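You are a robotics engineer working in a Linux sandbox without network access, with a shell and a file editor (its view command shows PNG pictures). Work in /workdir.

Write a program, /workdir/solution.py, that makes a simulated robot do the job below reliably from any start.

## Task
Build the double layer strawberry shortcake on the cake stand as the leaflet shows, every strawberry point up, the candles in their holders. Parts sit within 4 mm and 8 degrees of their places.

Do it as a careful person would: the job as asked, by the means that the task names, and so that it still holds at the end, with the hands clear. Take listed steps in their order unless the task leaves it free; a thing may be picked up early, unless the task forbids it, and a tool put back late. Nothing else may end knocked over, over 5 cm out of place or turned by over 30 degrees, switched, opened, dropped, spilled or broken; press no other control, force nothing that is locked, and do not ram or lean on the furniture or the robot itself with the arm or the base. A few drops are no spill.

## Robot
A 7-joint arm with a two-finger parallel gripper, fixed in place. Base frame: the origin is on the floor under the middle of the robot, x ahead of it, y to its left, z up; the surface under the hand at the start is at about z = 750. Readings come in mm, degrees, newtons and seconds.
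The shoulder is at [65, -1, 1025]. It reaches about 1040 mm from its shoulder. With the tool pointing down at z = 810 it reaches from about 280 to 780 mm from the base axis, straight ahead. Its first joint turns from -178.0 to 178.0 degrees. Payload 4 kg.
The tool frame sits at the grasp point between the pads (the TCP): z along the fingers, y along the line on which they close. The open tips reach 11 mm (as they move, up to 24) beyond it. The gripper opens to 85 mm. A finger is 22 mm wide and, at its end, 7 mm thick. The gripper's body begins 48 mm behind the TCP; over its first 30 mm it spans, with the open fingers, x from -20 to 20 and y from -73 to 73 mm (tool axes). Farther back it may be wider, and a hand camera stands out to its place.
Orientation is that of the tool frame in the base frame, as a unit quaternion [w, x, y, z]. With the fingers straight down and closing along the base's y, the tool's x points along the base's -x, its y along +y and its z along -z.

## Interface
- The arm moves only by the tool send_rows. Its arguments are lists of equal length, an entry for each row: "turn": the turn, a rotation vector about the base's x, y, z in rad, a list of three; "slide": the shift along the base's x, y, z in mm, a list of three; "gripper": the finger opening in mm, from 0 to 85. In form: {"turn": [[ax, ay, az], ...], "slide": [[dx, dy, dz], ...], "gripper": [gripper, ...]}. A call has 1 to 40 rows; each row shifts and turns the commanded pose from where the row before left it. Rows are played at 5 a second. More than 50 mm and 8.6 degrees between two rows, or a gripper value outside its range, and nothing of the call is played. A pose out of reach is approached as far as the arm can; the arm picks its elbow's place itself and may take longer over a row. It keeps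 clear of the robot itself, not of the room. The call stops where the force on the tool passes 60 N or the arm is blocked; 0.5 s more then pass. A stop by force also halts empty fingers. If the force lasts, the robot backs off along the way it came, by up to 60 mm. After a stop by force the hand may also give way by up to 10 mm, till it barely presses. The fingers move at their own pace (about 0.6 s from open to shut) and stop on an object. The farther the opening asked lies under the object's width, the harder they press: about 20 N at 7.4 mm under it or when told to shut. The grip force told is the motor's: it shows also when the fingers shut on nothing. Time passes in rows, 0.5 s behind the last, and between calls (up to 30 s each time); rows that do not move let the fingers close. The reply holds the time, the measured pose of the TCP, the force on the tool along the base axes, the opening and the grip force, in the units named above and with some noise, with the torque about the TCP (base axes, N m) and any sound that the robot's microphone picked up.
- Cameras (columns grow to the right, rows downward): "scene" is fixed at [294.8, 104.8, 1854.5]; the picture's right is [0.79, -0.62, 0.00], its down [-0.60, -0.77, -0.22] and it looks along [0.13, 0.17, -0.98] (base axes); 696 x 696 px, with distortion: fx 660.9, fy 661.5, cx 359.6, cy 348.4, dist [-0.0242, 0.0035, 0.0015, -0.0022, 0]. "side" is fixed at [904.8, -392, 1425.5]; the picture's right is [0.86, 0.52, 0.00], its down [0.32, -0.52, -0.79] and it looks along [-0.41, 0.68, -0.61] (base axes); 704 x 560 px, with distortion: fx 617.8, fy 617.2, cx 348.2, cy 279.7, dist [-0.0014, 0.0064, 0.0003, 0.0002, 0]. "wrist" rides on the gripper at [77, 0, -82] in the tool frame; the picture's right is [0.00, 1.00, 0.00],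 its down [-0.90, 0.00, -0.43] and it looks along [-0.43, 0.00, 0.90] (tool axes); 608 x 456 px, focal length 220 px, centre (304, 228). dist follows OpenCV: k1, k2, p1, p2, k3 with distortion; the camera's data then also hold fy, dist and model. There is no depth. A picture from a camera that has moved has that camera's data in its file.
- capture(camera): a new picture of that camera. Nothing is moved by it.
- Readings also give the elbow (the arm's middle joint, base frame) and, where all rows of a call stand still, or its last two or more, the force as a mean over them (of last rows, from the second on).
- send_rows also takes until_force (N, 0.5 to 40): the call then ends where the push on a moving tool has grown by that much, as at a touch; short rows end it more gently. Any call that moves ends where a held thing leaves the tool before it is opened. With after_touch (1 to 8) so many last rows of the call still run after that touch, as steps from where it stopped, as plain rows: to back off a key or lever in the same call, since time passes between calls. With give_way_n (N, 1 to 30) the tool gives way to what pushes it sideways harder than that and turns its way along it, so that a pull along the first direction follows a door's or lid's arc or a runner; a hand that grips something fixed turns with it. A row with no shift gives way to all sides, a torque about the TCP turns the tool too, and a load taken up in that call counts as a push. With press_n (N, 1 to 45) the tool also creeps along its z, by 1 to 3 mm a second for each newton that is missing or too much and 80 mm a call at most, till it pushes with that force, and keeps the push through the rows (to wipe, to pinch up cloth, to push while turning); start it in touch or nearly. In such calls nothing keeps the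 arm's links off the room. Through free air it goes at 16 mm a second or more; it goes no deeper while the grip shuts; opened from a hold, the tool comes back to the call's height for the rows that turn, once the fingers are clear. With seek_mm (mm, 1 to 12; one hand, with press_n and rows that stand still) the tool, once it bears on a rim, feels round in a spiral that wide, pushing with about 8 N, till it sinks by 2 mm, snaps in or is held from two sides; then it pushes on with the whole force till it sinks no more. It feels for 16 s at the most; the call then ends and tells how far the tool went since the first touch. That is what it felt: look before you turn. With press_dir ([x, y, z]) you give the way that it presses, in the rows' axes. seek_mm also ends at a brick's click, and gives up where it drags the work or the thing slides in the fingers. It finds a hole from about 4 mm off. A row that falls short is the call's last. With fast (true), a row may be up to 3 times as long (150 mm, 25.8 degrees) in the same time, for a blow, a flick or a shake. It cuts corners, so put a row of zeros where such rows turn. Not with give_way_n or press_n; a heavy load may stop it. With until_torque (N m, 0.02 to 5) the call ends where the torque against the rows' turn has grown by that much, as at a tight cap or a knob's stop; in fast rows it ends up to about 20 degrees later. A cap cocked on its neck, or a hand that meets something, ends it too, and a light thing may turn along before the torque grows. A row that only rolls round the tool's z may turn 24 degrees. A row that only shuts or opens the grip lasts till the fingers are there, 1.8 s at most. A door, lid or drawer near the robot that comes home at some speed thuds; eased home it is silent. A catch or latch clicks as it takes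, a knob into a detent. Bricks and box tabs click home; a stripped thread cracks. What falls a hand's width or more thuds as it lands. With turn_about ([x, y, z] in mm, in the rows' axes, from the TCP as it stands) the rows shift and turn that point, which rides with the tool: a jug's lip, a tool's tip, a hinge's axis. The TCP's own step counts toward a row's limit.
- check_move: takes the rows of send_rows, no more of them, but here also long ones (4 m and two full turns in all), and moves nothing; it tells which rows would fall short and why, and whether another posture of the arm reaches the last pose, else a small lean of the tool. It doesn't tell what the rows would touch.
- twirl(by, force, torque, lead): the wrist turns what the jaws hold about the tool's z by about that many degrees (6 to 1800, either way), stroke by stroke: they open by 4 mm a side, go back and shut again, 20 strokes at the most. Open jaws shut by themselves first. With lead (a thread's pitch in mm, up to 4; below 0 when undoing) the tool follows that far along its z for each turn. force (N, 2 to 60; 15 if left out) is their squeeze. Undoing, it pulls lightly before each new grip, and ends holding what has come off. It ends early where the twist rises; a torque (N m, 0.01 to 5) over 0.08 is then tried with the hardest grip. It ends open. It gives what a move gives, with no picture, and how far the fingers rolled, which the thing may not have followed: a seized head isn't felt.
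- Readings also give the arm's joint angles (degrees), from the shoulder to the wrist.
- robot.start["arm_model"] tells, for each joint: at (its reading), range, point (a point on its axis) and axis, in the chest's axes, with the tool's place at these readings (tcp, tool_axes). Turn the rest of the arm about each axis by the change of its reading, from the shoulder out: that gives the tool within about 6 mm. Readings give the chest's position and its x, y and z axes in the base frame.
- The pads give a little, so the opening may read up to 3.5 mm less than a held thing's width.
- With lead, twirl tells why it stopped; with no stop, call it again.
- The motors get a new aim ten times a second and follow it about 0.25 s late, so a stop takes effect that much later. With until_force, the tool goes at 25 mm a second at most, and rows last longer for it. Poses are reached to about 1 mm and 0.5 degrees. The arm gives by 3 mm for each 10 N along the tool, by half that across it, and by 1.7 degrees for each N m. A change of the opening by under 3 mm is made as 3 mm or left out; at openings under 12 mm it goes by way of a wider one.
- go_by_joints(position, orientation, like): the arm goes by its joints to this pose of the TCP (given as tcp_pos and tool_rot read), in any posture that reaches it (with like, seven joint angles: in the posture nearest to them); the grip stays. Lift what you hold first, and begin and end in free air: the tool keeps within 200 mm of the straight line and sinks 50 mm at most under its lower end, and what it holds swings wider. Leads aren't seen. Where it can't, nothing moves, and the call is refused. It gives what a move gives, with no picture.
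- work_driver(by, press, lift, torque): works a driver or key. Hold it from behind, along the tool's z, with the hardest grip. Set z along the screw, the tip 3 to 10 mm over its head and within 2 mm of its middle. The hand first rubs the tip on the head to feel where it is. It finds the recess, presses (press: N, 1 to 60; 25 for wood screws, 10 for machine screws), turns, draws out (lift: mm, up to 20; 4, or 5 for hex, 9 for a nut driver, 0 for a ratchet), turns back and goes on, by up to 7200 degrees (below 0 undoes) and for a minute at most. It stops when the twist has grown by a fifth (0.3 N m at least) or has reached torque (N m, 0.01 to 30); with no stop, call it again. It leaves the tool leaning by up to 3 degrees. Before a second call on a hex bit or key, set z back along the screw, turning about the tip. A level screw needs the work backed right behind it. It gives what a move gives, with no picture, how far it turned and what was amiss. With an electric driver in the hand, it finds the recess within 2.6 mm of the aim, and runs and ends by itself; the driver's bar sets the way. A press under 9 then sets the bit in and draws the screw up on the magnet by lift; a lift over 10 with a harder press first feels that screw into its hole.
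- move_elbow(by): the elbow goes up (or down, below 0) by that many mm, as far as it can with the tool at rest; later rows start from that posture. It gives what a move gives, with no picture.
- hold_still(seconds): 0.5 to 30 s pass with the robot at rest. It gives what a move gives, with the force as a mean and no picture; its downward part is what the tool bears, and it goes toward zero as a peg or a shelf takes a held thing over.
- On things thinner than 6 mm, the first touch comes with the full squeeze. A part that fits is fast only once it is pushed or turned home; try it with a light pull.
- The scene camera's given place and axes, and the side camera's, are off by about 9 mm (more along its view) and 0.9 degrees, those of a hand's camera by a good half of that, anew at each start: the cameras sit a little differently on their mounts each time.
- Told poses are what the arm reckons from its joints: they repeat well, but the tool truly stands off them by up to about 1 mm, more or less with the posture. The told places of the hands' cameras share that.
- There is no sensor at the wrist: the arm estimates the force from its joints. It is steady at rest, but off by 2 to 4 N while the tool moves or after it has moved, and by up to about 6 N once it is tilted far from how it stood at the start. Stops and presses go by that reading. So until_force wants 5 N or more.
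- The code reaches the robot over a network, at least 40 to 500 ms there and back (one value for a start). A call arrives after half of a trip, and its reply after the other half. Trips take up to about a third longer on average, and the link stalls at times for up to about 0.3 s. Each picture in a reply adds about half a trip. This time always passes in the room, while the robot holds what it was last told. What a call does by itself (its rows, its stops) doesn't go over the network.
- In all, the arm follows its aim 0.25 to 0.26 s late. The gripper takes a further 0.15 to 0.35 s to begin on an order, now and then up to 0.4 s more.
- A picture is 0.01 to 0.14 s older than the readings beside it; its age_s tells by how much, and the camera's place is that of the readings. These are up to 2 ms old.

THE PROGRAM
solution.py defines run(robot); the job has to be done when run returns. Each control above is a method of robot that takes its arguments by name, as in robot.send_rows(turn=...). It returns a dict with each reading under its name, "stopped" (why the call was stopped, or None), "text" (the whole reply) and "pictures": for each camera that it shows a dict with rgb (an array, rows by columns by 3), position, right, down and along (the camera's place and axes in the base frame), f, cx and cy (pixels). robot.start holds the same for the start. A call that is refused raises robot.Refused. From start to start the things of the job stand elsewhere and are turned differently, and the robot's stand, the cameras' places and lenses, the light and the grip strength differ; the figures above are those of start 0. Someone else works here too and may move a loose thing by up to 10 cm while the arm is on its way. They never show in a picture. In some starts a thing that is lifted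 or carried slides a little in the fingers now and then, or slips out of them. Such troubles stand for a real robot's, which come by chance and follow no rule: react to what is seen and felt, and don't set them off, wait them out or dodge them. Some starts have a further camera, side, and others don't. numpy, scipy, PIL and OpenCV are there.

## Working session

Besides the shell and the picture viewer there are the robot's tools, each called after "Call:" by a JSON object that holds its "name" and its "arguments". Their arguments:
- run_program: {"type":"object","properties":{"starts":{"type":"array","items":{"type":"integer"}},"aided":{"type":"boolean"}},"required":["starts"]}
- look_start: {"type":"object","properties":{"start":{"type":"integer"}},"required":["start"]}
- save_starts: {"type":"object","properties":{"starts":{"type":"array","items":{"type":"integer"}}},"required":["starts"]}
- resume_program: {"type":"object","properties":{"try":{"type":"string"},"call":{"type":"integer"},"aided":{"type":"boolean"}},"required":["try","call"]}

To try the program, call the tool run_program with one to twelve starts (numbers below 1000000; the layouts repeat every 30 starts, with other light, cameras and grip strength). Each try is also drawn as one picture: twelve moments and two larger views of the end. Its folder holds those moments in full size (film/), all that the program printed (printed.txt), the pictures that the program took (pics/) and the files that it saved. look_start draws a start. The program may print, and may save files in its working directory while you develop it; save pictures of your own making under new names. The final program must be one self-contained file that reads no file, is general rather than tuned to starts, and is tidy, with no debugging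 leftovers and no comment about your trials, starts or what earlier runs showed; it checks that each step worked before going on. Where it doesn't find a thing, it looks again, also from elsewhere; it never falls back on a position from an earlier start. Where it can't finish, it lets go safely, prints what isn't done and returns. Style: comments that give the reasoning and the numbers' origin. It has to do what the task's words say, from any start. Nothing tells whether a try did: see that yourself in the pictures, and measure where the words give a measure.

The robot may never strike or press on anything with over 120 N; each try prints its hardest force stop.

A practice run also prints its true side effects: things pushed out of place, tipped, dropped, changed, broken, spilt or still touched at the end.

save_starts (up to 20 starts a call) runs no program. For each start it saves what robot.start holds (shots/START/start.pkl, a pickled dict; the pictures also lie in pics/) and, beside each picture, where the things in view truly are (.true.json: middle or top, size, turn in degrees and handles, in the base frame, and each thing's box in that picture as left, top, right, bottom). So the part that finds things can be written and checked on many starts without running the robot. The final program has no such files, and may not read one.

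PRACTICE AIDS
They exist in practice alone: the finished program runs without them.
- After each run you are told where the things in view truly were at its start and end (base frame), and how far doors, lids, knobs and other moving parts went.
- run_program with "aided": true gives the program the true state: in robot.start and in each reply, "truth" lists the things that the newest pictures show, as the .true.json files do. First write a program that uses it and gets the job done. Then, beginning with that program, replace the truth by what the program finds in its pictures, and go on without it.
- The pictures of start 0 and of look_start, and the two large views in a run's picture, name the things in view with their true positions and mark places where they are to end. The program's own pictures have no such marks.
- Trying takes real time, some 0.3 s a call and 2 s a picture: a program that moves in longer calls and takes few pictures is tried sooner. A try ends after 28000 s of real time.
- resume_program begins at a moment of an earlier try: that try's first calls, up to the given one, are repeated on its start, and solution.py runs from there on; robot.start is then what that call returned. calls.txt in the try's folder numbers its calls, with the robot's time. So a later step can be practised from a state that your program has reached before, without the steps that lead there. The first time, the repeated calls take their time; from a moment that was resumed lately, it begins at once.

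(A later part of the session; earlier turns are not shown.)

```bash
cd /workdir && cat dev/t24.py && cat dev/geo.py && cat dev/ds.py && cat dev/ba0.py
```

```text
def run(robot):
    H=Hand(robot); T=robot.start['truth']; S=np.array(find(T,'stand')['centre']); board=762.
    R=pointing(azim(S),5); p=at(S,1000)-R@CAM-flat(azim(S),60)
    q=Rotation.from_matrix(R).as_quat(); H.state=robot.go_by_joints(position=p.tolist(),orientation=[q[3],*q[:3]],like=[azim(S),20,0,90,0,70,0])
    H.grip(0,4); print('shut',H.wf); kg=H.state['grip_force']/8; t=find(T,'top'); U=np.array(t['centre'])
    def view(tag):
        H.opening=60.; R=pointing(t['yaw']+30,14); h=at(U+flat(t['yaw']+30,5),893); H.travel(h,R,0); H.move(h,R); H.wait(4); return find(H.look(tag),'top')
    view('d0')
    for i,F in enumerate((4.2,5.2,6.2,7.2)):
        az=t['yaw']+90; R=pointing(az,10); g=round(15-F/2.9-F/kg,1); H.opening=26.
        p=at(U+flat(az,27+1.5),board+68+11*np.sin(np.radians(10)))-R[:,2]*24
        H.move(p+22*UP,R); H.grip(g+3.2,1); H.grip(g,1); print('F',F,'order',g,'free',H.wf); H.grip(26,1); H.move(p,R,speed=50); H.move(p,R); o=[]
        for x in (g+3.2,g):
            H.grip(x,1); a=H.wf+H.stop
            for k in range(3): H.wait(.5); a+=' '+H.wf
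            o.append(a)
        print(*o,sep=' | ')
        def rel(tag):
            t=find(H.look(tag),'top'); H.show(f"{tag} {brief(t)} {np.round((t['centre']-H.pos)@H.rot,0)}"); return t
        rel('pinched')
        piv=at(U-flat(az,62),board+28); path=[(lambda a,b:(a+1*UP*min(1,4*s),b))(*rolled(p,R,piv,az,45*s)) for s in ease(30)]
        H.follow(path); t=rel('rolled')
        if t['tilt']>30:
            H.move(H.pos+8*UP,speed=20); rel('lifted'); H.wait(10); rel('waited'); H.move(*path[-1],speed=20)
            H.follow(path[::-1]+[(p+UP,R)]); t=rel('back'); H.grip(26,1); H.move(p+22*UP,R)
        else: H.grip(26,1); H.move(p+28*UP,R)
        U=np.array(t['centre']); t=view(f'd{i+1}'); U=np.array(t['centre']); print(brief(t))
import numpy as np, cv2, pickle
from scipy.spatial.transform import Rotation as Rot
def camR(p): 
    M=np.column_stack([p['right'],p['down'],p['along']]); u,_,vt=np.linalg.svd(M); return u@vt
def K(p): return np.array([[p['f'],0,p['cx']],[0,p.get('fy',p['f']),p['cy']],[0,0,1.]])
def ray(p,uv):
    n=cv2.undistortPoints(np.array(uv,float).reshape(-1,1,2),K(p),np.array(p.get('dist',np.zeros(5)),float)).reshape(-1,2)
    d=np.c_[n,np.ones(len(n))]@camR(p).T
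    return d/np.linalg.norm(d,axis=1,keepdims=True)
def tri(os,ds):
    A=np.zeros((3,3));b=np.zeros(3)
    for o,d in zip(os,ds):
        M=np.eye(3)-np.outer(d,d);A+=M;b+=M@o
    return np.linalg.solve(A,b)
class Kin:
    def __init__(s,m):
        s.at=np.radians(m['at']); s.pt=np.array(m['point'])+[0,0,1024.7]; s.ax=np.array(m['axis']); s.ax/=np.linalg.norm(s.ax,axis=1,keepdims=True)
        s.tcp=np.array(m['tcp'])+[0,0,1024.7]; s.R=np.array(m['tool_axes']).T
    def fk(s,q):
        R=np.eye(3);t=np.zeros(3);pts=[]
        for i in range(7):
            pts.append(R@s.pt[i]+t)
            Q=Rot.from_rotvec(s.ax[i]*(np.radians(q[i])-s.at[i])).as_matrix()
            t=R@(s.pt[i]-Q@s.pt[i])+t;R=R@Q
        return R@s.tcp+t,R@s.R,np.array(pts)
import pickle,glob,cv2,numpy as np
from PIL import Image, ImageDraw
RUNS=['runs/018_start1']+[f'runs/019_start{k}' for k in (2,3,4,5,6,7,11,13)]
def load(f):
    d=pickle.load(open(f,'rb')); d['pic']['rgb']=cv2.imdecode(d['png'],cv2.IMREAD_UNCHANGED); d['f']=f; return d
def files(run,tag): return sorted(glob.glob(f'{run}/[0-9][0-9][0-9]_{tag}.pkl'))
def sheet(ims,out,cols,sc=1.,labels=None):
    ims=[Image.fromarray(np.ascontiguousarray(i)).convert('RGB') for i in ims]
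    ims=[i.resize((int(i.width*sc),int(i.height*sc)),Image.LANCZOS) for i in ims]
    if labels:
        for i,l in zip(ims,labels): ImageDraw.Draw(i).text((3,3),l,fill=(255,255,0))
    w=max(i.width for i in ims);h=max(i.height for i in ims)
    S=Image.new('RGB',(w*cols,h*((len(ims)+cols-1)//cols)))
    for k,i in enumerate(ims): S.paste(i,((k%cols)*w,(k//cols)*h))
    S.save(out)
if __name__=='__main__':
    import sys
    out,cols,sc,crop=sys.argv[1:5]; fs=sys.argv[5:]
    ims=[load(f)['pic']['rgb'] for f in fs]
    if crop!='-':
        x0,y0,x1,y1=map(int,crop.split(',')); ims=[i[y0:y1,x0:x1] for i in ims]
    sheet(ims,out,int(cols),float(sc),[f[5:-4] for f in fs])
import sys; sys.path.insert(0,'dev')
from geo import *
import json
from scipy.optimize import least_squares
from scipy import ndimage as ndi
def blobs(rgb):
    f=cv2.GaussianBlur(rgb.astype(np.float32),(0,0),0.6)
    R,G,B=f[...,0],f[...,1],f[...,2]
    m=(G<0.36*R)&(B<0.42*R)&(R>40)
    m=ndi.binary_fill_holes(ndi.binary_closing(m,iterations=1)); m=ndi.binary_opening(m,iterations=2)
    lab,n=ndi.label(m); out=[]
    s=G-0.42*R
    for i in range(1,n+1):
        ys,xs=np.nonzero(lab==i)
        if len(xs)<120 or xs.min()<4 or ys.min()<4 or xs.max()>603 or ys.max()>451: continue
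        c=np.array([xs.mean(),ys.mean()]); hull=cv2.convexHull(np.c_[xs,ys].astype(np.int32))
        M=np.zeros(m.shape,np.uint8); cv2.fillConvexPoly(M,hull,1)
        a=np.arange(32)*2*np.pi/32; d=np.c_[np.cos(a),np.sin(a)]; r=np.arange(0,60,.25)
        P=c+d[:,None]*r[None,:,None]
        r0=(ndi.map_coordinates(M.astype(float),[P[...,1],P[...,0]],order=1)>.5).sum(1)*.25
        t=np.arange(-3,3.01,.25); P=c+d[:,None]*(r0[:,None]+t)[...,None]
        v=ndi.map_coordinates(s,[P[...,1],P[...,0]],order=1)
        g=np.clip(np.diff(v,axis=1),0,None)**2; tt=(g*(t[1:]-.125)).sum(1)/(g.sum(1)+1e-9)
        out.append((c,c+d*(r0+tt)[:,None]))
    return out
def cam(p,x):
    R=camR(p); return p['position']+R@x[3:6], R@Rot.from_rotvec(x[:3]).as_matrix()
def dirs(p,uv,x,off=(0.5,0.5),fs=1):
    o,R=cam(p,x); d=np.c_[(uv[:,0]+off[0]-p['cx'])/p['f']/fs,(uv[:,1]+off[1]-p['cy'])/p['f']/fs,np.ones(len(uv))]@R.T
    return o,d/np.linalg.norm(d,axis=1,keepdims=True)
def solid_res(o,d,c,z,r):
    t=(c[2]+z[None]-o[2])/d[:,2:3]; p=o[:2]+d[:,None,:2]*t[...,None]-c[:2]
    D=np.linalg.norm(p,axis=2); f=D-r; k=f.argmin(1); i=np.arange(len(d))
    n=p[i,k]/D[i,k][:,None]; sl=(n*d[:,:2]).sum(1)/d[:,2]
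    return f[i,k]/np.sqrt(1+sl**2)/t[i,k]*220
if __name__=='__main__':
    T=[np.array(t['centre']) for t in json.load(open('shots/0/pics/000_scene.true.json'))['things'] if 'straw' in t['name']]
    T=np.array(T); obs=[]; pics=[]
    for f in [f'runs/003_start0/cal{i}.pkl' for i in range(7)]+[f'runs/002_start0/{n}.pkl' for n in ['b_top','b_side','c_top','s_top','t_top','t_top2','t_side']]:
        p=pickle.load(open(f,'rb'))['pictures']['wrist']; pics.append(p)
        for c,e in blobs(p['rgb']):
            o,d=dirs(p,c[None],np.zeros(6)); q=o+d[0]*(775-o[2])/d[0,2]; D=np.linalg.norm(T-q,axis=1)
            if D.min()<20: obs.append((p,D.argmin(),e,f))
    print(len(obs))
    from scipy.interpolate import PchipInterpolator as I
    zk=np.array([0,2,5,9,13,17,21,25,28,30.]); zz=np.linspace(0,30,61)
    def res(x,free=False):
        r=I(zk,x[6:16])(zz); out=[]
        for p,k,e,f in obs:
            o,d=dirs(p,e,x[:6],x[16:18],x[18]); out.append(solid_res(o,d,np.r_[T[k,:2]+x[20+2*k:22+2*k],762+x[19]],zz,r))
        return np.concatenate(out+[x[20:]*3,[x[19]*10,(x[16]-.5)*300,(x[17]-.5)*300,(x[18]-1)*1e5],np.diff(x[6:16],2)*.3])
    x0=np.r_[np.zeros(6),10,12,13.5,14,13.5,12,10,7,4,1,.5,.5,1,0,np.zeros(26)]
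    s=least_squares(res,x0,loss='soft_l1',f_scale=.4,x_scale='jac'); x=s.x
    np.set_printoptions(precision=2,suppress=True,linewidth=150)
    print(np.degrees(x[:3]),x[3:6],'prof',x[6:16],'off',x[16:18],'f',x[18]*220.1,'z',x[19]); print(x[20:]); r=res(x)[:32*len(obs)].reshape(-1,32); print(np.median(abs(r)))
    for f in dict.fromkeys(o[3] for o in obs): print(f,np.array([np.sqrt((r[i]**2).mean()) for i,o in enumerate(obs) if o[3]==f]))
    np.save('dev/he0.npy',x[:19])
```

```bash
cd /workdir && cat dev/lib1.py && cat dev/t25.py && cat runs/025_start13/log.txt runs/025_start5/log.txt runs/026_start13/log.txt
```

```text
import numpy as np, cv2, pickle
def print(*a,sep=" "): open("log.txt","a").write(sep.join(str(x) for x in a)+"\n")
from scipy.spatial.transform import Rotation
UP=np.array([0,0,1.]); CAM=np.array([77.,0,-82])
def flat(a,r=1.): a=np.radians(a); return np.array([r*np.cos(a),r*np.sin(a),0.])
def azim(v): return np.degrees(np.arctan2(v[1],v[0]))
def wrap(a,p=360.): return (a+p/2)%p-p/2
def at(p,z): return np.array([p[0],p[1],z],float)
def spin(axis,deg): return Rotation.from_rotvec(np.radians(deg)*np.asarray(axis,float)).as_matrix()
def pointing(az,lean=0.):
    h=flat(az); t=np.radians(lean); z=-np.cos(t)*UP+np.sin(t)*h; x=np.cos(t)*h+np.sin(t)*UP
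    return np.column_stack([x,np.cross(z,x),z])
def tip_reach(w): return 24-57.15*(1-np.sqrt(1-((w/2-6)/57.15)**2))
def ease(n): return (1-np.cos(np.linspace(0,np.pi,n+1)[1:]))/2
def line(a,b,speed=200.,turn=38.):
    (p,R),(q,Q)=a,b; rv=Rotation.from_matrix(Q@R.T).as_rotvec()
    n=int(np.ceil(max(np.linalg.norm(q-p)/speed,np.degrees(np.linalg.norm(rv))/turn)*5*np.pi/2)); n=max(n,1)
    return [(p+(q-p)*s,Rotation.from_rotvec(rv*s).as_matrix()@R) for s in ease(n)]
def rolled(p,R,pivot,az,deg):
    Q=spin(flat(az-90),deg); return pivot+Q@(p-pivot),Q@R
class Hand:
    def __init__(s,robot): s.robot=robot; s.state=robot.start; s.opening=85.; s.n=0
    @property
    def pos(s): return np.array(s.state['tcp_pos'],float)
    @property
    def rot(s): w,x,y,z=s.state['tool_rot']; return Rotation.from_quat([x,y,z,w]).as_matrix()
    def follow(s,poses,rest=1,**kw):
        poses=list(poses) or [s.aim]; poses+=[poses[-1]]*rest; s.aim=poses[-1]; k=0
        while poses and k<6:
            P=[(s.pos,s.rot)]+poses[:40]
            turn=[Rotation.from_matrix(b[1]@a[1].T).as_rotvec().tolist() for a,b in zip(P,P[1:])]
            slide=[(b[0]-a[0]).tolist() for a,b in zip(P,P[1:])]
            s.state=s.robot.send_rows(turn=turn,slide=slide,gripper=[s.opening]*len(turn),**kw); done=len(turn)
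            if s.state['stopped']:
                k+=1; print('  STOP',s.state['stopped'][:45],s.state['width'],s.state['grip_force'])
                if 'left the tool' not in s.state['stopped']: return False
                done=int(np.argmin([np.linalg.norm(p-s.pos)+100*np.linalg.norm(R-s.rot) for p,R in poses[:40]]))+1
            poses=poses[done:]
        if np.linalg.norm(s.pos-s.aim[0])>4: print('  SHORT',s.pos,s.aim[0],s.state['joint angles'])
        return True
    def wait(s,t): s.state=s.robot.hold_still(seconds=t)
    @property
    def wf(s): return f"{s.state['width']}/{s.state['grip_force']}"
    def move(s,p,R=None,speed=200.,**kw): return s.follow(line((s.pos,s.rot),(p,s.rot if R is None else R),speed),**kw)
    def travel(s,p,R,height,speed=200.):
        h=max(height,0); way=[(s.pos,s.rot)]
        if s.pos[2]<h-2: way.append((at(s.pos,h),s.rot))
        a0,a1=azim(np.cross(UP,s.rot[:,1])*-1),azim(np.cross(UP,R[:,1])*-1)
        r0,r1=wrap(a0-azim(s.pos)),wrap(a1-azim(p)); top=at(p,max(h,p[2]))
        if abs(r1-r0)>140:
            mid=(way[-1][0]+top)/2; way.append((mid,pointing(azim(mid)+(r0+r1)/2)))
        way.append((top,R))
        if p[2]<h-1: way.append((p,R))
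        return s.follow([x for a,b in zip(way,way[1:]) for x in line(a,b,speed)])
    def grip(s,g,rows=3): s.opening=float(g); s.state=s.robot.send_rows(turn=[[0,0,0]]*rows,slide=[[0,0,0]]*rows,gripper=[s.opening]*rows); s.stop='!' if s.state['stopped'] else ''
    def show(s,tag):
        l=s.state; print(f"{tag} t{l['time']:.0f}",l['tcp_pos'],'F',l['force'],'g',s.opening,'w',l['width'],'gf',l['grip_force'])
    def look(s,tag,cam='wrist'):
        r=s.robot.capture(camera=cam); s.n+=1; pic=dict(r['pictures'][cam]); pic['rgb']=None
        pickle.dump(dict(pic=pic,truth=r['truth'],state={k:v for k,v in s.state.items() if k not in('pictures','truth')},png=cv2.imencode('.png',r['pictures'][cam]['rgb'])[1]),open(f'{s.n:03d}_{tag}.pkl','wb'))
        return r['truth']
def find(T,n):
    t=[t for t in T if n in t['name']]; return t[0] if t else None
def over(H,c,z,height=205.,lean=10.,az=None,clear=930):
    R=pointing(azim(c) if az is None else az,lean); H.travel(at(c,z+height)-R@CAM,R,clear)
def near_az(az,p,period=180.): return azim(p)+wrap(az-azim(p),period)
def brief(t): return None if t is None else (t['centre'],t['yaw'],t['tilt'])
def run(robot):
    H=Hand(robot); rng=np.random.default_rng(1); g=20.; H.grip(0,4); H.grip(g,1); print(g,H.state['width'])
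    for k in range(220):
        while True:
            n=g+rng.choice([-1,1])*rng.uniform(3,7.5)
            if 9<n<24: break
        g=round(n,2); H.grip(g,1); print(g,H.state['width'])
    for k in range(12):
        for g in (14.6,17.7,11.5): H.grip(g,1); print(g,H.state['width'])
    for g in (11,10.5,10,10.5,11,11.5,12,11.2,10.8,11.6,11.3,11.0,10.7,10.4): H.grip(g,1); a=H.state['width']; H.wait(1); print(g,H.state['width'],a)
shut 0.0/31.9
F 4.2 order 12.5 free 12.9/0.0
16.0/0.6 16.0/0.2 16.0/0.1 16.0/0.7 | 14.4/11.1 13.3/6.6 13.3/4.0 13.3/3.8
pinched ([767.0, 181.0, 816.0], -35.0, 0) [-31.  -0.  34.] t43 [781.3, 201.0, 855.1] F [-0.4, -0.5, 1.0] g 12.5 w 13.3 gf 3.8
  STOP stopped in row 8: the held thing left the too 13.3 4.4
rolled ([746.0, 151.0, 845.0], -35.0, 40) [-38.  -0.  39.] t51 [740.3, 142.4, 898.4] F [1.1, 1.1, -1.6] g 12.5 w 13.3 gf 4.2
lifted ([753.0, 165.0, 816.0], -34.0, 0) [-59.  -2.  72.] t53 [740.3, 143.0, 905.3] F [1.0, -0.5, -4.0] g 12.5 w 13.7 gf 4.6
waited ([753.0, 165.0, 816.0], -34.0, 0) [-60.  -3.  73.] t65 [740.2, 142.5, 906.9] F [1.1, 0.1, 0.4] g 12.5 w 12.5 gf 0.1
back ([753.0, 165.0, 816.0], -34.0, 0) [-52.  -2.  32.] t74 [781.0, 200.8, 856.3] F [-0.1, -0.8, 0.0] g 12.5 w 12.5 gf 0.0
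  SHORT [772.2 189.7 882. ] [757.98782025 164.65121763 893.        ] [13.7, 76.2, -11.3, 2.4, 8.9, 97.6, 22.2]
([754.0, 165.0, 816.0], -36.0, 0)
F 5.2 order 11.9 free 12.2/0.0
15.6/1.4 15.6/1.8 15.6/1.4 15.6/1.3 | 14.1/13.8 12.9/5.9 12.9/5.7 12.9/5.6
pinched ([754.0, 165.0, 816.0], -36.0, 0) [-31.  -0.  35.] t108 [768.9, 184.6, 855.8] F [-0.3, 0.9, 0.5] g 11.9 w 12.9 gf 5.6
rolled ([734.0, 138.0, 852.0], -36.0, 48) [-32.  -0.  38.] t115 [726.5, 127.3, 899.7] F [1.6, 0.8, 2.6] g 11.9 w 12.9 gf 5.7
lifted ([734.0, 138.0, 858.0], -35.0, 47) [-32.  -0.  38.] t118 [726.5, 127.1, 905.6] F [-0.7, -1.0, -4.7] g 11.9 w 12.9 gf 5.3
waited ([734.0, 138.0, 858.0], -35.0, 47) [-32.  -0.  38.] t129 [726.7, 127.0, 905.9] F [-0.9, -1.1, -4.7] g 11.9 w 12.9 gf 5.8
back ([752.0, 163.0, 816.0], -35.0, 0) [-33.   0.  38.] t138 [767.0, 184.0, 859.3] F [-4.0, -0.2, 2.7] g 11.9 w 12.9 gf 6.2
([752.0, 163.0, 816.0], -35.0, 0)
F 6.2 order 11.3 free 10.6/0.0
15.2/2.7 15.2/2.1 15.2/2.2 15.2/2.7 | 14.1/15.3 12.9/9.3 12.5/7.3 12.2/6.6
pinched ([752.0, 163.0, 816.0], -35.0, 0) [-31.   0.  35.] t174 [765.8, 182.8, 855.9] F [-0.1, 1.1, 0.3] g 11.3 w 12.2 gf 6.6
rolled ([733.0, 136.0, 852.0], -36.0, 48) [-31.  -1.  38.] t181 [725.6, 124.9, 899.2] F [0.7, 2.7, 2.2] g 11.3 w 12.2 gf 6.3
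lifted ([733.0, 136.0, 859.0], -36.0, 49) [-30.  -1.  38.] t183 [725.5, 124.5, 905.7] F [-0.8, 0.0, -4.2] g 11.3 w 12.2 gf 7.0
waited ([733.0, 136.0, 859.0], -36.0, 49) [-30.  -1.  38.] t194 [725.6, 124.5, 905.8] F [-0.7, 0.1, -4.2] g 11.3 w 12.2 gf 6.0
back ([751.0, 162.0, 816.0], -36.0, 0) [-31.  -0.  37.] t204 [765.0, 181.6, 857.5] F [-2.5, -0.6, 0.7] g 11.3 w 12.2 gf 6.1
([751.0, 162.0, 816.0], -36.0, 0)
F 7.2 order 10.7 free 10.6/0.1
14.8/3.3 14.8/2.7 14.4/1.7 14.4/2.2 | 12.9/14.8 12.2/8.8 12.2/8.0 11.8/7.0
pinched ([751.0, 162.0, 816.0], -36.0, 0) [-31.   0.  35.] t240 [764.9, 181.7, 855.7] F [-0.2, 1.7, -0.4] g 10.7 w 11.8 gf 7.0
rolled ([732.0, 136.0, 853.0], -36.0, 49) [-30.   1.  39.] t247 [723.2, 124.7, 899.8] F [0.6, 2.3, 1.7] g 10.7 w 11.8 gf 7.3
lifted ([732.0, 135.0, 859.0], -36.0, 49) [-30.   0.  39.] t249 [723.4, 123.5, 905.5] F [-0.4, -0.2, -3.9] g 10.7 w 11.8 gf 7.5
waited ([732.0, 135.0, 859.0], -36.0, 49) [-30.   0.  38.] t260 [723.5, 123.7, 905.6] F [-0.4, -0.1, -3.7] g 10.7 w 11.8 gf 7.4
back ([751.0, 161.0, 816.0], -34.0, 0) [-31.   2.  36.] t270 [764.2, 181.4, 857.4] F [-0.3, 1.5, 0.9] g 10.7 w 11.8 gf 7.4
([751.0, 161.0, 816.0], -34.0, 0)
shut 0.0/18.6
F 4.2 order 11.7 free 11.1/0.0
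15.6/0.5 15.6/0.0 15.6/0.3 15.6/0.0 | 14.7/7.6 14.1/5.7 13.5/4.1 13.2/4.0
pinched ([758.0, 195.0, 816.0], -35.0, 0) [-31.   0.  35.] t40 [772.2, 215.3, 856.1] F [-0.3, 0.0, -0.7] g 11.7 w 13.2 gf 4.0
  STOP stopped in row 24: the held thing left the to 11.7 0.0
rolled ([749.0, 181.0, 816.0], -35.0, 0) [-50.   0.  73.] t48 [731.0, 156.0, 898.5] F [-2.1, 0.4, 1.2] g 11.7 w 11.7 gf 0.0
  SHORT [764.6 203.4 885.8] [753.98097349 180.56422129 893.        ] [14.7, 75.0, -13.1, 4.4, 10.9, 97.2, 19.8]
([749.0, 181.0, 816.0], -35.0, 0)
F 5.2 order 11.0 free 10.5/0.0
15.6/2.1 15.6/2.2 15.6/2.6 15.6/2.4 | 14.7/9.4 13.5/7.4 13.2/6.2 12.9/5.4
pinched ([749.0, 181.0, 816.0], -35.0, 0) [-31.   1.  34.] t82 [762.8, 201.3, 855.1] F [-0.6, 0.1, -0.5] g 11.0 w 12.9 gf 5.4
rolled ([730.0, 153.0, 850.0], -36.0, 46) [-34.   1.  39.] t89 [722.0, 142.9, 900.3] F [0.4, 3.9, 4.1] g 11.0 w 12.9 gf 5.6
lifted ([729.0, 150.0, 854.0], -36.0, 42) [-37.   1.  39.] t91 [722.3, 142.1, 906.3] F [-2.7, -0.8, -4.4] g 11.0 w 13.2 gf 5.7
waited ([749.0, 180.0, 816.0], -37.0, 0) [-47.   0.  90.] t102 [721.9, 142.3, 906.8] F [-1.2, 0.8, 0.5] g 11.0 w 10.5 gf 0.0
  STOP stopped in row 1: the held thing left the too 10.5 0.1
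back ([749.0, 181.0, 813.0], -37.0, 1) [-32.  -0.  42.] t112 [763.1, 200.0, 860.0] F [-1.5, -2.5, 4.1] g 11.0 w 10.5 gf 0.2
([750.0, 181.0, 816.0], -37.0, 0)
F 6.2 order 10.2 free 9.6/0.0
15.3/4.4 14.7/2.9 14.4/2.7 14.4/2.4 | 13.5/9.6 12.9/8.1 12.3/7.5 12.3/7.7
pinched ([750.0, 180.0, 816.0], -37.0, 0) [-32.   1.  35.] t145 [764.6, 200.4, 855.5] F [0.0, -1.1, 0.0] g 10.2 w 12.3 gf 7.7
rolled ([730.0, 154.0, 853.0], -36.0, 49) [-31.   0.  38.] t152 [722.1, 143.9, 900.1] F [-0.4, 2.5, 2.5] g 10.2 w 12.3 gf 7.6
lifted ([730.0, 153.0, 859.0], -36.0, 49) [-31.   1.  38.] t154 [721.6, 143.2, 906.4] F [-2.3, 1.5, -4.0] g 10.2 w 12.3 gf 7.8
waited ([730.0, 153.0, 859.0], -36.0, 49) [-32.   1.  38.] t165 [721.5, 143.3, 906.6] F [-3.0, 1.3, -4.4] g 10.2 w 12.3 gf 7.5
back ([750.0, 180.0, 816.0], -36.0, 0) [-30.   1.  37.] t174 [763.6, 198.7, 857.4] F [-3.1, -0.9, 2.2] g 10.2 w 12.3 gf 7.4
([750.0, 180.0, 816.0], -36.0, 0)
F 7.2 order 9.4 free 8.7/0.1
15.3/6.0 14.4/4.7 14.1/3.1 13.5/2.8 | 13.2/10.0 12.3/8.5 12.3/8.2 12.3/8.7
pinched ([750.0, 180.0, 816.0], -36.0, 0) [-31.  -0.  34.] t208 [764.8, 200.1, 855.4] F [-0.4, 0.6, 0.2] g 9.4 w 12.3 gf 8.7
rolled ([730.0, 152.0, 853.0], -35.0, 49) [-31.   1.  38.] t215 [721.5, 142.2, 900.1] F [-1.3, 2.9, -0.1] g 9.4 w 12.3 gf 7.9
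lifted ([730.0, 152.0, 859.0], -35.0, 50) [-31.   1.  38.] t217 [721.9, 141.5, 905.9] F [-2.1, 0.5, -5.0] g 9.4 w 12.3 gf 7.7
waited ([731.0, 152.0, 859.0], -35.0, 50) [-30.   1.  38.] t228 [722.0, 141.6, 906.1] F [-2.0, 0.5, -5.0] g 9.4 w 12.3 gf 8.2
back ([750.0, 177.0, 816.0], -32.0, 0) [-32.   2.  36.] t237 [763.4, 198.3, 856.9] F [-3.3, -1.0, 2.1] g 9.4 w 12.3 gf 8.0
([751.0, 177.0, 816.0], -32.0, 0)
20.0 20.1
12.72 12.9
16.37 16.0
20.77 20.9
15.93 16.0
21.4 22.0
15.01 14.8
9.59 9.9
16.14 16.0
11.78 12.2
15.96 16.0
9.58 9.9
15.84 16.0
21.28 20.9
13.92 14.1
10.4 9.9
16.21 16.0
10.45 10.6
17.58 17.9
12.2 12.2
18.98 18.6
12.29 12.2
16.15 16.0
22.76 22.8
19.39 18.6
12.54 12.9
19.48 20.1
22.51 22.8
16.6 16.7
9.84 9.9
14.11 14.1
17.79 17.9
22.96 22.8
18.06 17.9
23.71 23.9
16.57 16.7
23.55 23.9
17.09 16.7
13.14 12.9
16.42 16.0
23.13 22.8
18.44 18.6
14.01 14.1
10.21 9.9
14.99 14.8
19.17 18.6
14.27 14.1
20.12 20.1
15.41 14.8
9.47 9.9
14.41 14.8
20.25 20.1
14.8 14.8
10.92 10.6
15.01 14.8
19.17 18.6
15.01 14.8
11.43 10.6
16.12 16.0
10.13 9.9
16.4 16.7
21.42 22.0
16.77 16.7
12.86 12.9
19.42 20.1
22.77 22.8
18.81 18.6
15.21 14.8
21.74 22.0
16.93 16.7
21.26 20.9
17.22 16.7
12.46 12.9
19.85 20.1
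13.73 14.1
19.08 18.6
23.86 23.9
16.63 16.7
10.22 9.5
16.11 15.6
11.4 11.8
16.39 16.7
20.33 20.9
17.25 17.5
21.62 21.7
17.44 17.5
10.81 10.6
16.65 16.7
10.23 9.5
14.23 14.4
19.94 19.8
13.42 13.7
9.29 9.1
16.62 16.3
11.19 11.0
16.57 16.3
22.32 22.4
16.28 16.3
12.57 12.2
19.85 20.5
16.2 16.0
20.44 20.5
16.65 16.0
12.79 13.3
17.82 17.9
11.24 11.0
17.26 17.1
20.36 20.5
15.74 16.0
12.32 12.2
16.49 16.0
20.68 20.5
14.35 14.1
20.08 20.5
23.23 23.2
17.15 17.1
13.45 13.3
10.36 9.9
14.78 15.2
17.88 18.2
21.16 21.3
16.63 16.0
11.75 12.2
15.12 15.2
20.92 21.3
15.82 16.0
12.41 12.2
18.18 17.9
21.32 21.3
15.2 15.2
18.94 19.4
22.24 22.4
14.9 15.2
19.47 19.4
22.76 23.2
17.25 17.1
22.16 22.4
16.57 16.3
11.51 11.0
18.28 18.2
23.02 23.2
17.5 17.1
21.63 21.3
18.4 18.2
14.45 14.4
21.88 22.4
18.87 19.4
15.61 15.2
9.73 9.9
16.36 16.0
12.56 12.2
18.38 17.9
14.28 14.1
9.06 8.4
14.5 14.4
21.0 21.7
16.75 16.3
22.07 22.4
16.89 16.3
12.2 12.5
15.37 15.6
18.6 18.2
11.44 11.8
17.43 17.5
12.44 12.5
18.48 18.2
23.07 23.6
17.63 17.5
14.08 14.4
18.69 18.2
12.03 12.5
19.44 19.8
14.29 14.4
9.55 8.7
13.0 12.9
17.83 17.9
22.18 22.0
17.08 16.7
21.31 20.9
13.98 14.1
18.23 17.9
22.68 22.8
17.24 16.7
12.66 12.9
18.42 17.9
15.25 14.8
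19.19 18.6
11.73 12.2
14.95 14.8
9.97 9.9
14.84 14.8
19.23 18.6
14.47 14.1
9.07 9.9
13.31 12.9
17.2 16.7
12.43 12.2
18.01 17.9
21.6 22.0
16.1 16.0
21.0 21.3
13.88 14.1
10.17 9.9
14.8 14.8
17.81 17.9
13.03 12.9
20.36 20.1
16.17 16.0
23.51 23.9
17.69 17.9
11.08 10.6
18.16 17.9
22.85 22.8
17.8 17.9
12.91 12.9
17.1 16.7
12.8 12.9
9.06 9.9
13.69 14.1
20.66 20.9
14.16 14.1
14.6 14.1
17.7 17.9
11.5 10.6
14.6 14.8
17.7 17.9
11.5 10.6
14.6 14.8
17.7 17.9
11.5 10.6
14.6 15.2
17.7 17.9
11.5 11.0
14.6 15.2
17.7 17.9
11.5 11.0
14.6 15.2
17.7 17.9
11.5 11.0
14.6 15.2
17.7 17.9
11.5 11.0
14.6 15.2
17.7 17.9
11.5 11.0
14.6 15.2
17.7 17.9
11.5 11.0
14.6 15.2
17.7 17.9
11.5 11.0
14.6 15.2
17.7 17.9
11.5 11.0
14.6 15.2
17.7 17.9
11.5 11.0
11 11.0 11.0
10.5 11.0 11.0
10 10.3 10.3
10.5 10.3 10.3
11 10.3 10.3
11.5 10.3 10.3
12 10.3 10.3
11.2 10.3 10.3
10.8 10.3 10.3
11.6 10.3 10.3
11.3 10.3 10.3
11.0 10.3 10.3
10.7 10.3 10.3
10.4 10.3 10.3
```

View /workdir/start0/pics/000_scene.png

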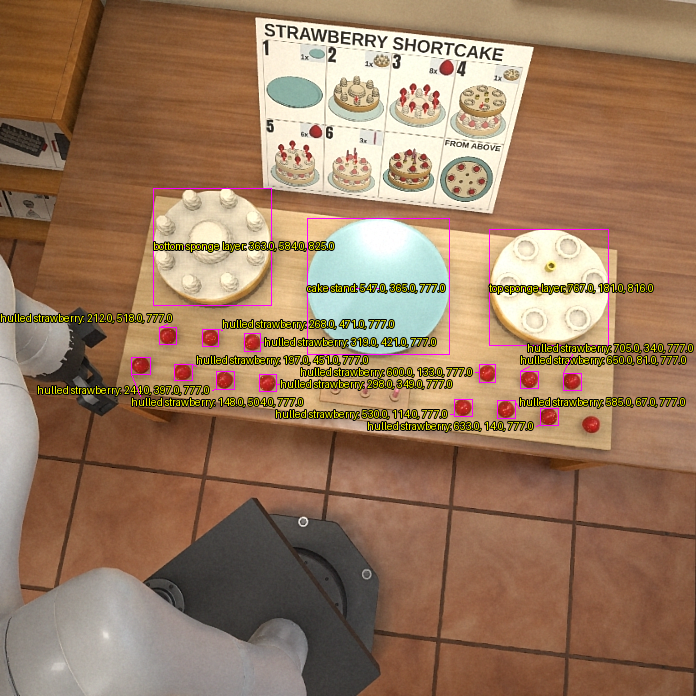

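View /workdir/start0/pics/000_side.png

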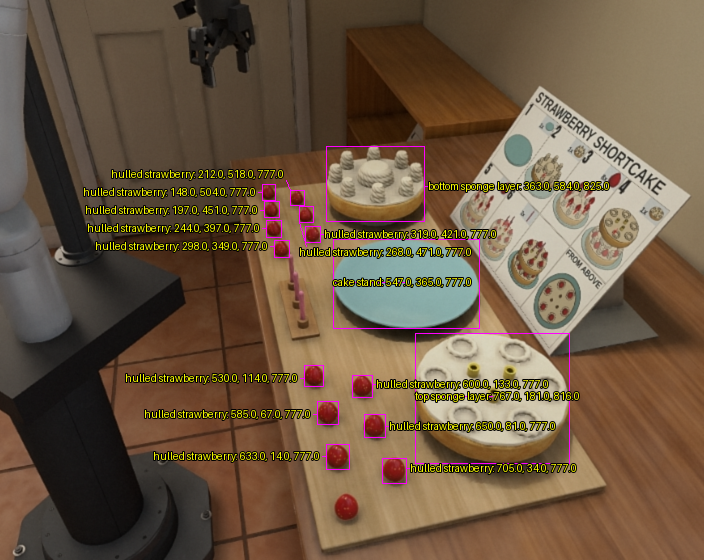

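```bash
cd /workdir && ls view | head -100; cat runs/019_start4/log.txt | head -90; ls runs/019_start4 | head -130 | tr '\n' ' '
```

```text
L2.png
L3.png
L4.png
L5.png
L6.png
L7.png
L8.png
a.png
h0.png
h1.png
h2.png
hg46.png
hg55.png
hg61.png
leaf.png
m.png
m2.png
sc0.png
sc12.png
sc18.png
sc6.png
sd0.png
sd6.png
over t8 [439.2, 292.9, 1041.3] F [1.3, 0.2, -0.5] g 85.0 w 85.3 gf 0.1
bottom ([363.0, 584.0, 825.0], -35.0, 0) ([547.0, 365.0, 777.0], -45.0, 0)
pinched t61 [405.9, 516.1, 855.2] F [1.4, -0.3, 1.4] g 19.0 w 20.5 gf 8.9
nose up t62 [405.4, 517.4, 861.7] F [-0.6, 0.2, -3.5] g 19.0 w 20.5 gf 8.2
([362.0, 585.0, 828.0], -36.0, 3)
dragged t70 [577.8, 290.8, 863.0] F [0.1, 1.4, -1.7] g 19.0 w 20.5 gf 4.8
([545.0, 364.0, 827.0], -44.0, 4)
down t72 [578.0, 290.9, 852.3] F [0.8, -2.8, 1.2] g 19.0 w 20.5 gf 5.6
bottom ([545.0, 365.0, 821.0], -44.0, 0) ([547.0, 365.0, 777.0], -45.0, 0)
pinched t96 [513.5, 438.4, 850.8] F [-0.8, 1.2, 1.3] g 19.0 w 20.5 gf 6.2
down t100 [516.3, 439.0, 851.5] F [0.2, 0.1, -1.4] g 19.0 w 20.5 gf 6.7
bottom ([546.0, 364.0, 821.0], -45.0, 0) ([547.0, 365.0, 777.0], -45.0, 0)
berry (25.2, 0.1) inhand [-105. -106.  141.] F 1.0 0.2 err [   0.3 -177.3  -62. ] 0
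berry (26.3, 6.4) inhand [-0. -1. 18.] F 1.4 6.6 err [0. 0. 1.] 0
berry (26.6, 4.3) inhand [ 1. -0. 17.] F 1.2 4.3 err [-0.7  0.3  1. ] 0
  STOP stopped in row 4: the held thing left the tool; the commanded pose is now the measured one
berry (25.2, 0.9) inhand [ 1. -0. 17.] F 0.8 1.4 err [1. 0. 1.] 0
  STOP stopped in row 4: the held thing left the tool; the commanded pose is now the measured one
berry (25.9, 2.2) inhand [-0. -0. 18.] F 0.8 2.1 err [-1.3  0.3  1. ] 0
berry (26.6, 5.2) inhand [-1. -0. 17.] F 2.0 5.1 err [-1.  0.  1.] 0
berry (26.6, 7.1) inhand [ 0. -0. 17.] F 1.9 6.0 err [-0.3  0.7  1. ] 0
berry (27.4, 4.9) inhand [-1. -0. 16.] F 0.5 4.6 err [-1.  0.  1.] 0
bottom ([546.0, 364.0, 821.0], -45.0, 0)
top ([766.0, 181.0, 816.0], -35.0, 0)
  STOP stopped in row 8: the held thing left the tool; the commanded pose is now the measured one
  STOP stopped in row 8: the held thing left the tool; the commanded pose is now the measured one
pinched t341 [777.2, 180.5, 852.0] F [-1.0, -1.1, -0.1] g 47.5 w 49.3 gf 6.7
rolled ([749.0, 181.0, 841.0], -36.0, 25) [-18.   2.  33.] t346 [742.6, 183.1, 878.2] F [0.5, -2.0, -3.4] g 47.5 w 49.3 gf 6.5
lifted ([750.0, 182.0, 946.0], -36.0, 26) [-18.   1.  35.] t350 [743.1, 183.2, 984.5] F [-0.4, -3.0, -4.6] g 47.5 w 49.3 gf 6.1
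carried ([526.0, 368.0, 946.0], -45.0, 26) [-19.   1.  34.] t358 [520.3, 370.9, 984.7] F [0.4, -1.1, -4.0] g 47.5 w 49.3 gf 6.2
landed ([545.0, 363.0, 883.0], -42.0, 0) [-19.   1.  36.] t365 [555.7, 361.2, 921.8] F [-2.7, -0.9, 2.9] g 47.5 w 49.3 gf 6.6
nudged ([546.0, 363.0, 882.0], -41.0, 0) [-20.   2.  37.] t370 [557.2, 361.7, 922.6] F [-1.5, 1.4, 3.8] g 47.5 w 49.3 gf 7.3
nudged ([545.0, 365.0, 883.0], -45.0, 0) [-20.   2.  36.] t374 [557.1, 362.4, 922.0] F [-2.4, -0.6, 2.5] g 47.5 w 49.0 gf 7.6
top ([545.0, 365.0, 883.0], -45.0, 0)
berry (26.6, 5.7) inhand [-0. -0. 17.] F 1.7 5.7 err [-0.9 -0.1  2. ] 9
  STOP stopped in row 4: the held thing left the tool; the commanded pose is now the measured one
berry (24.8, 0.4) inhand [-1. -1. 17.] F 0.6 0.4 err [-0.5 -0.6  1. ] 0
berry (26.6, 5.0) inhand [-1. -1. 17.] F 0.4 4.4 err [-0.6 -0.5  1. ] 2
  STOP stopped in row 4: the held thing left the tool; the commanded pose is now the measured one
berry (25.6, 0.0) inhand [ 59.  69. 106.] F -0.4 0.0 err [ -3.1   2.1 -70. ] 0
berry (26.6, 6.3) inhand [ 0.  0. 17.] F 2.8 6.4 err [-0.5 -0.4  1. ] 0
MOVED 72.72076379225521 ([633.0, 15.0, 777.0], 111.0, 0)
  STOP stopped in row 4: the held thing left the tool; the commanded pose is now the measured one
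berry (24.8, 0.1) inhand [-24. -24.  92.] F 0.5 0.1 err [68.6 19.5  2. ] 7
top ([545.0, 365.0, 883.0], -45.0, 0)
candle t564 [380.8, 269.5, 857.4] F [-0.4, -1.3, 0.2] g 4.0 w 7.6 gf 29.5
in t574 [563.9, 383.7, 952.7] F [-1.0, 0.9, 1.1] g 4.0 w 7.6 gf 29.4
candle t591 [415.9, 234.5, 856.6] F [-1.0, 0.9, -1.1] g 4.0 w 7.9 gf 29.7
in t601 [519.1, 372.1, 952.1] F [-1.5, 1.1, 0.8] g 4.0 w 7.6 gf 29.7
candle t618 [451.3, 198.8, 857.5] F [0.3, 0.0, -0.1] g 4.0 w 7.6 gf 29.8
in t628 [552.6, 339.1, 952.7] F [2.2, 1.2, 1.3] g 4.0 w 7.6 gf 29.7
001_survey.pkl 002_cal.pkl 003_cal.pkl 004_cal.pkl 005_cal.pkl 006_cal.pkl 007_cal.pkl 008_stand.pkl 009_bottom.pkl 010_peak.pkl 011_nose.pkl 012_dragged.pkl 013_bottom_on.pkl 014_peak.pkl 015_bottom_on.pkl 016_berry.pkl 017_held.pkl 018_low_pre.pkl 019_low_post.pkl 020_berry.pkl 021_held.pkl 022_low_pre.pkl 023_low_post.pkl 024_berry.pkl 025_held.pkl 026_low_pre.pkl 027_low_post.pkl 028_berry.pkl 029_held.pkl 030_low_pre.pkl 031_low_post.pkl 032_berry.pkl 033_held.pkl 034_low_pre.pkl 035_low_post.pkl 036_berry.pkl 037_held.pkl 038_low_pre.pkl 039_low_post.pkl 040_berry.pkl 041_held.pkl 042_low_pre.pkl 043_low_post.pkl 044_berry.pkl 045_held.pkl 046_low_pre.pkl 047_low_post.pkl 048_top.pkl 049_top_near.pkl 050_top_pinched.pkl 051_rolled.pkl 052_lifted.pkl 053_carried.pkl 054_landed.pkl 055_nudged.pkl 056_nudged.pkl 057_top_on.pkl 058_berry.pkl 059_held.pkl 060_high_pre.pkl 061_high_post.pkl 062_berry.pkl 063_held.pkl 064_high_pre.pkl 065_high_post.pkl 066_berry.pkl 067_held.pkl 068_high_pre.pkl 069_high_post.pkl 070_berry.pkl 071_held.pkl 072_high_pre.pkl 073_high_post.pkl 074_berry.pkl 075_held.pkl 076_high_pre.pkl 077_high_post.pkl 078_berry.pkl 079_berry.pkl 080_held.pkl 081_high_pre.pkl 082_high_post.pkl 083_candle.pkl 084_candle_pinched.pkl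 085_candle_held.pkl 086_candle_over.pkl 087_candle_in.pkl 088_candle_left.pkl 089_candle.pkl 090_candle_pinched.pkl 091_candle_held.pkl 092_candle_over.pkl 093_candle_in.pkl 094_candle_left.pkl 095_candle.pkl 096_candle_pinched.pkl 097_candle_held.pkl 098_candle_over.pkl 099_candle_in.pkl 100_candle_left.pkl 101_end.pkl calls.txt film film.png log.txt pics printed.txt solution.py 
```

View /workdir/view/leaf.png

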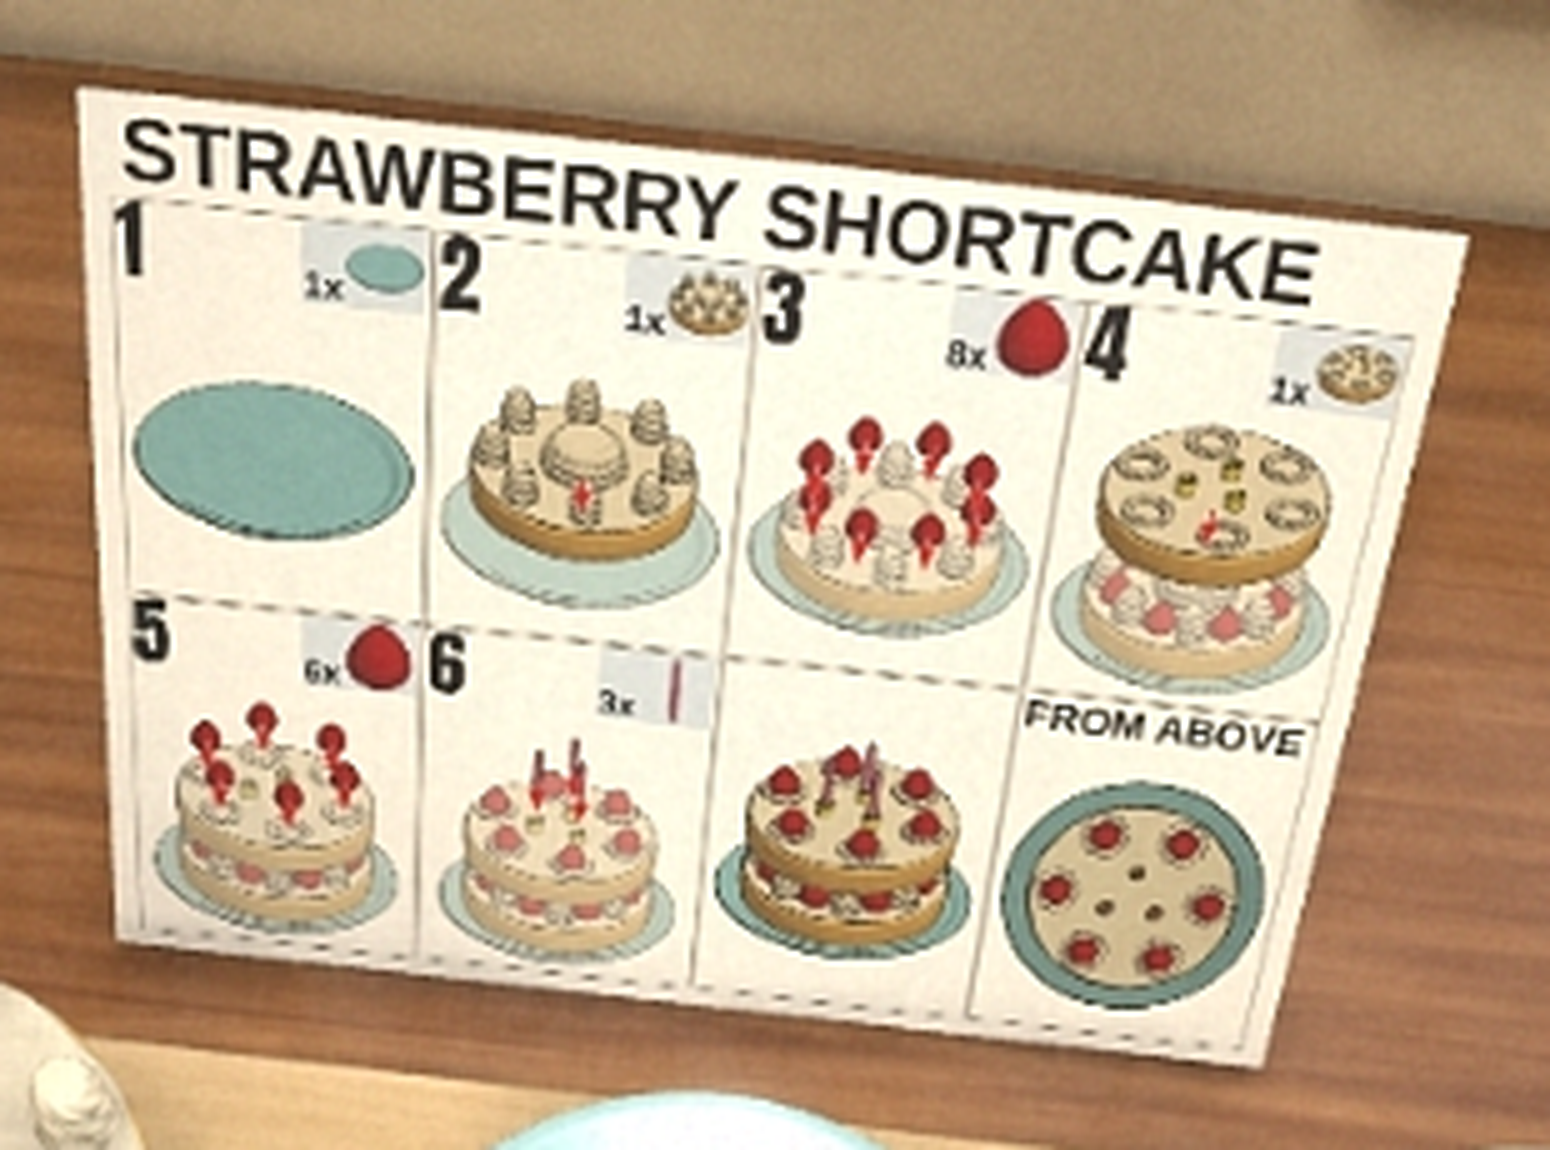

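```bash
cd /workdir && python dev/ds.py view/a.png 3 1 - runs/019_start4/{001_survey,008_stand,009_bottom,010_peak,015_bottom_on,016_berry,021_held,046_low_pre,048_top}.pkl; cat runs/019_start4/printed.txt | tail -60
```

```text
(no output)
```

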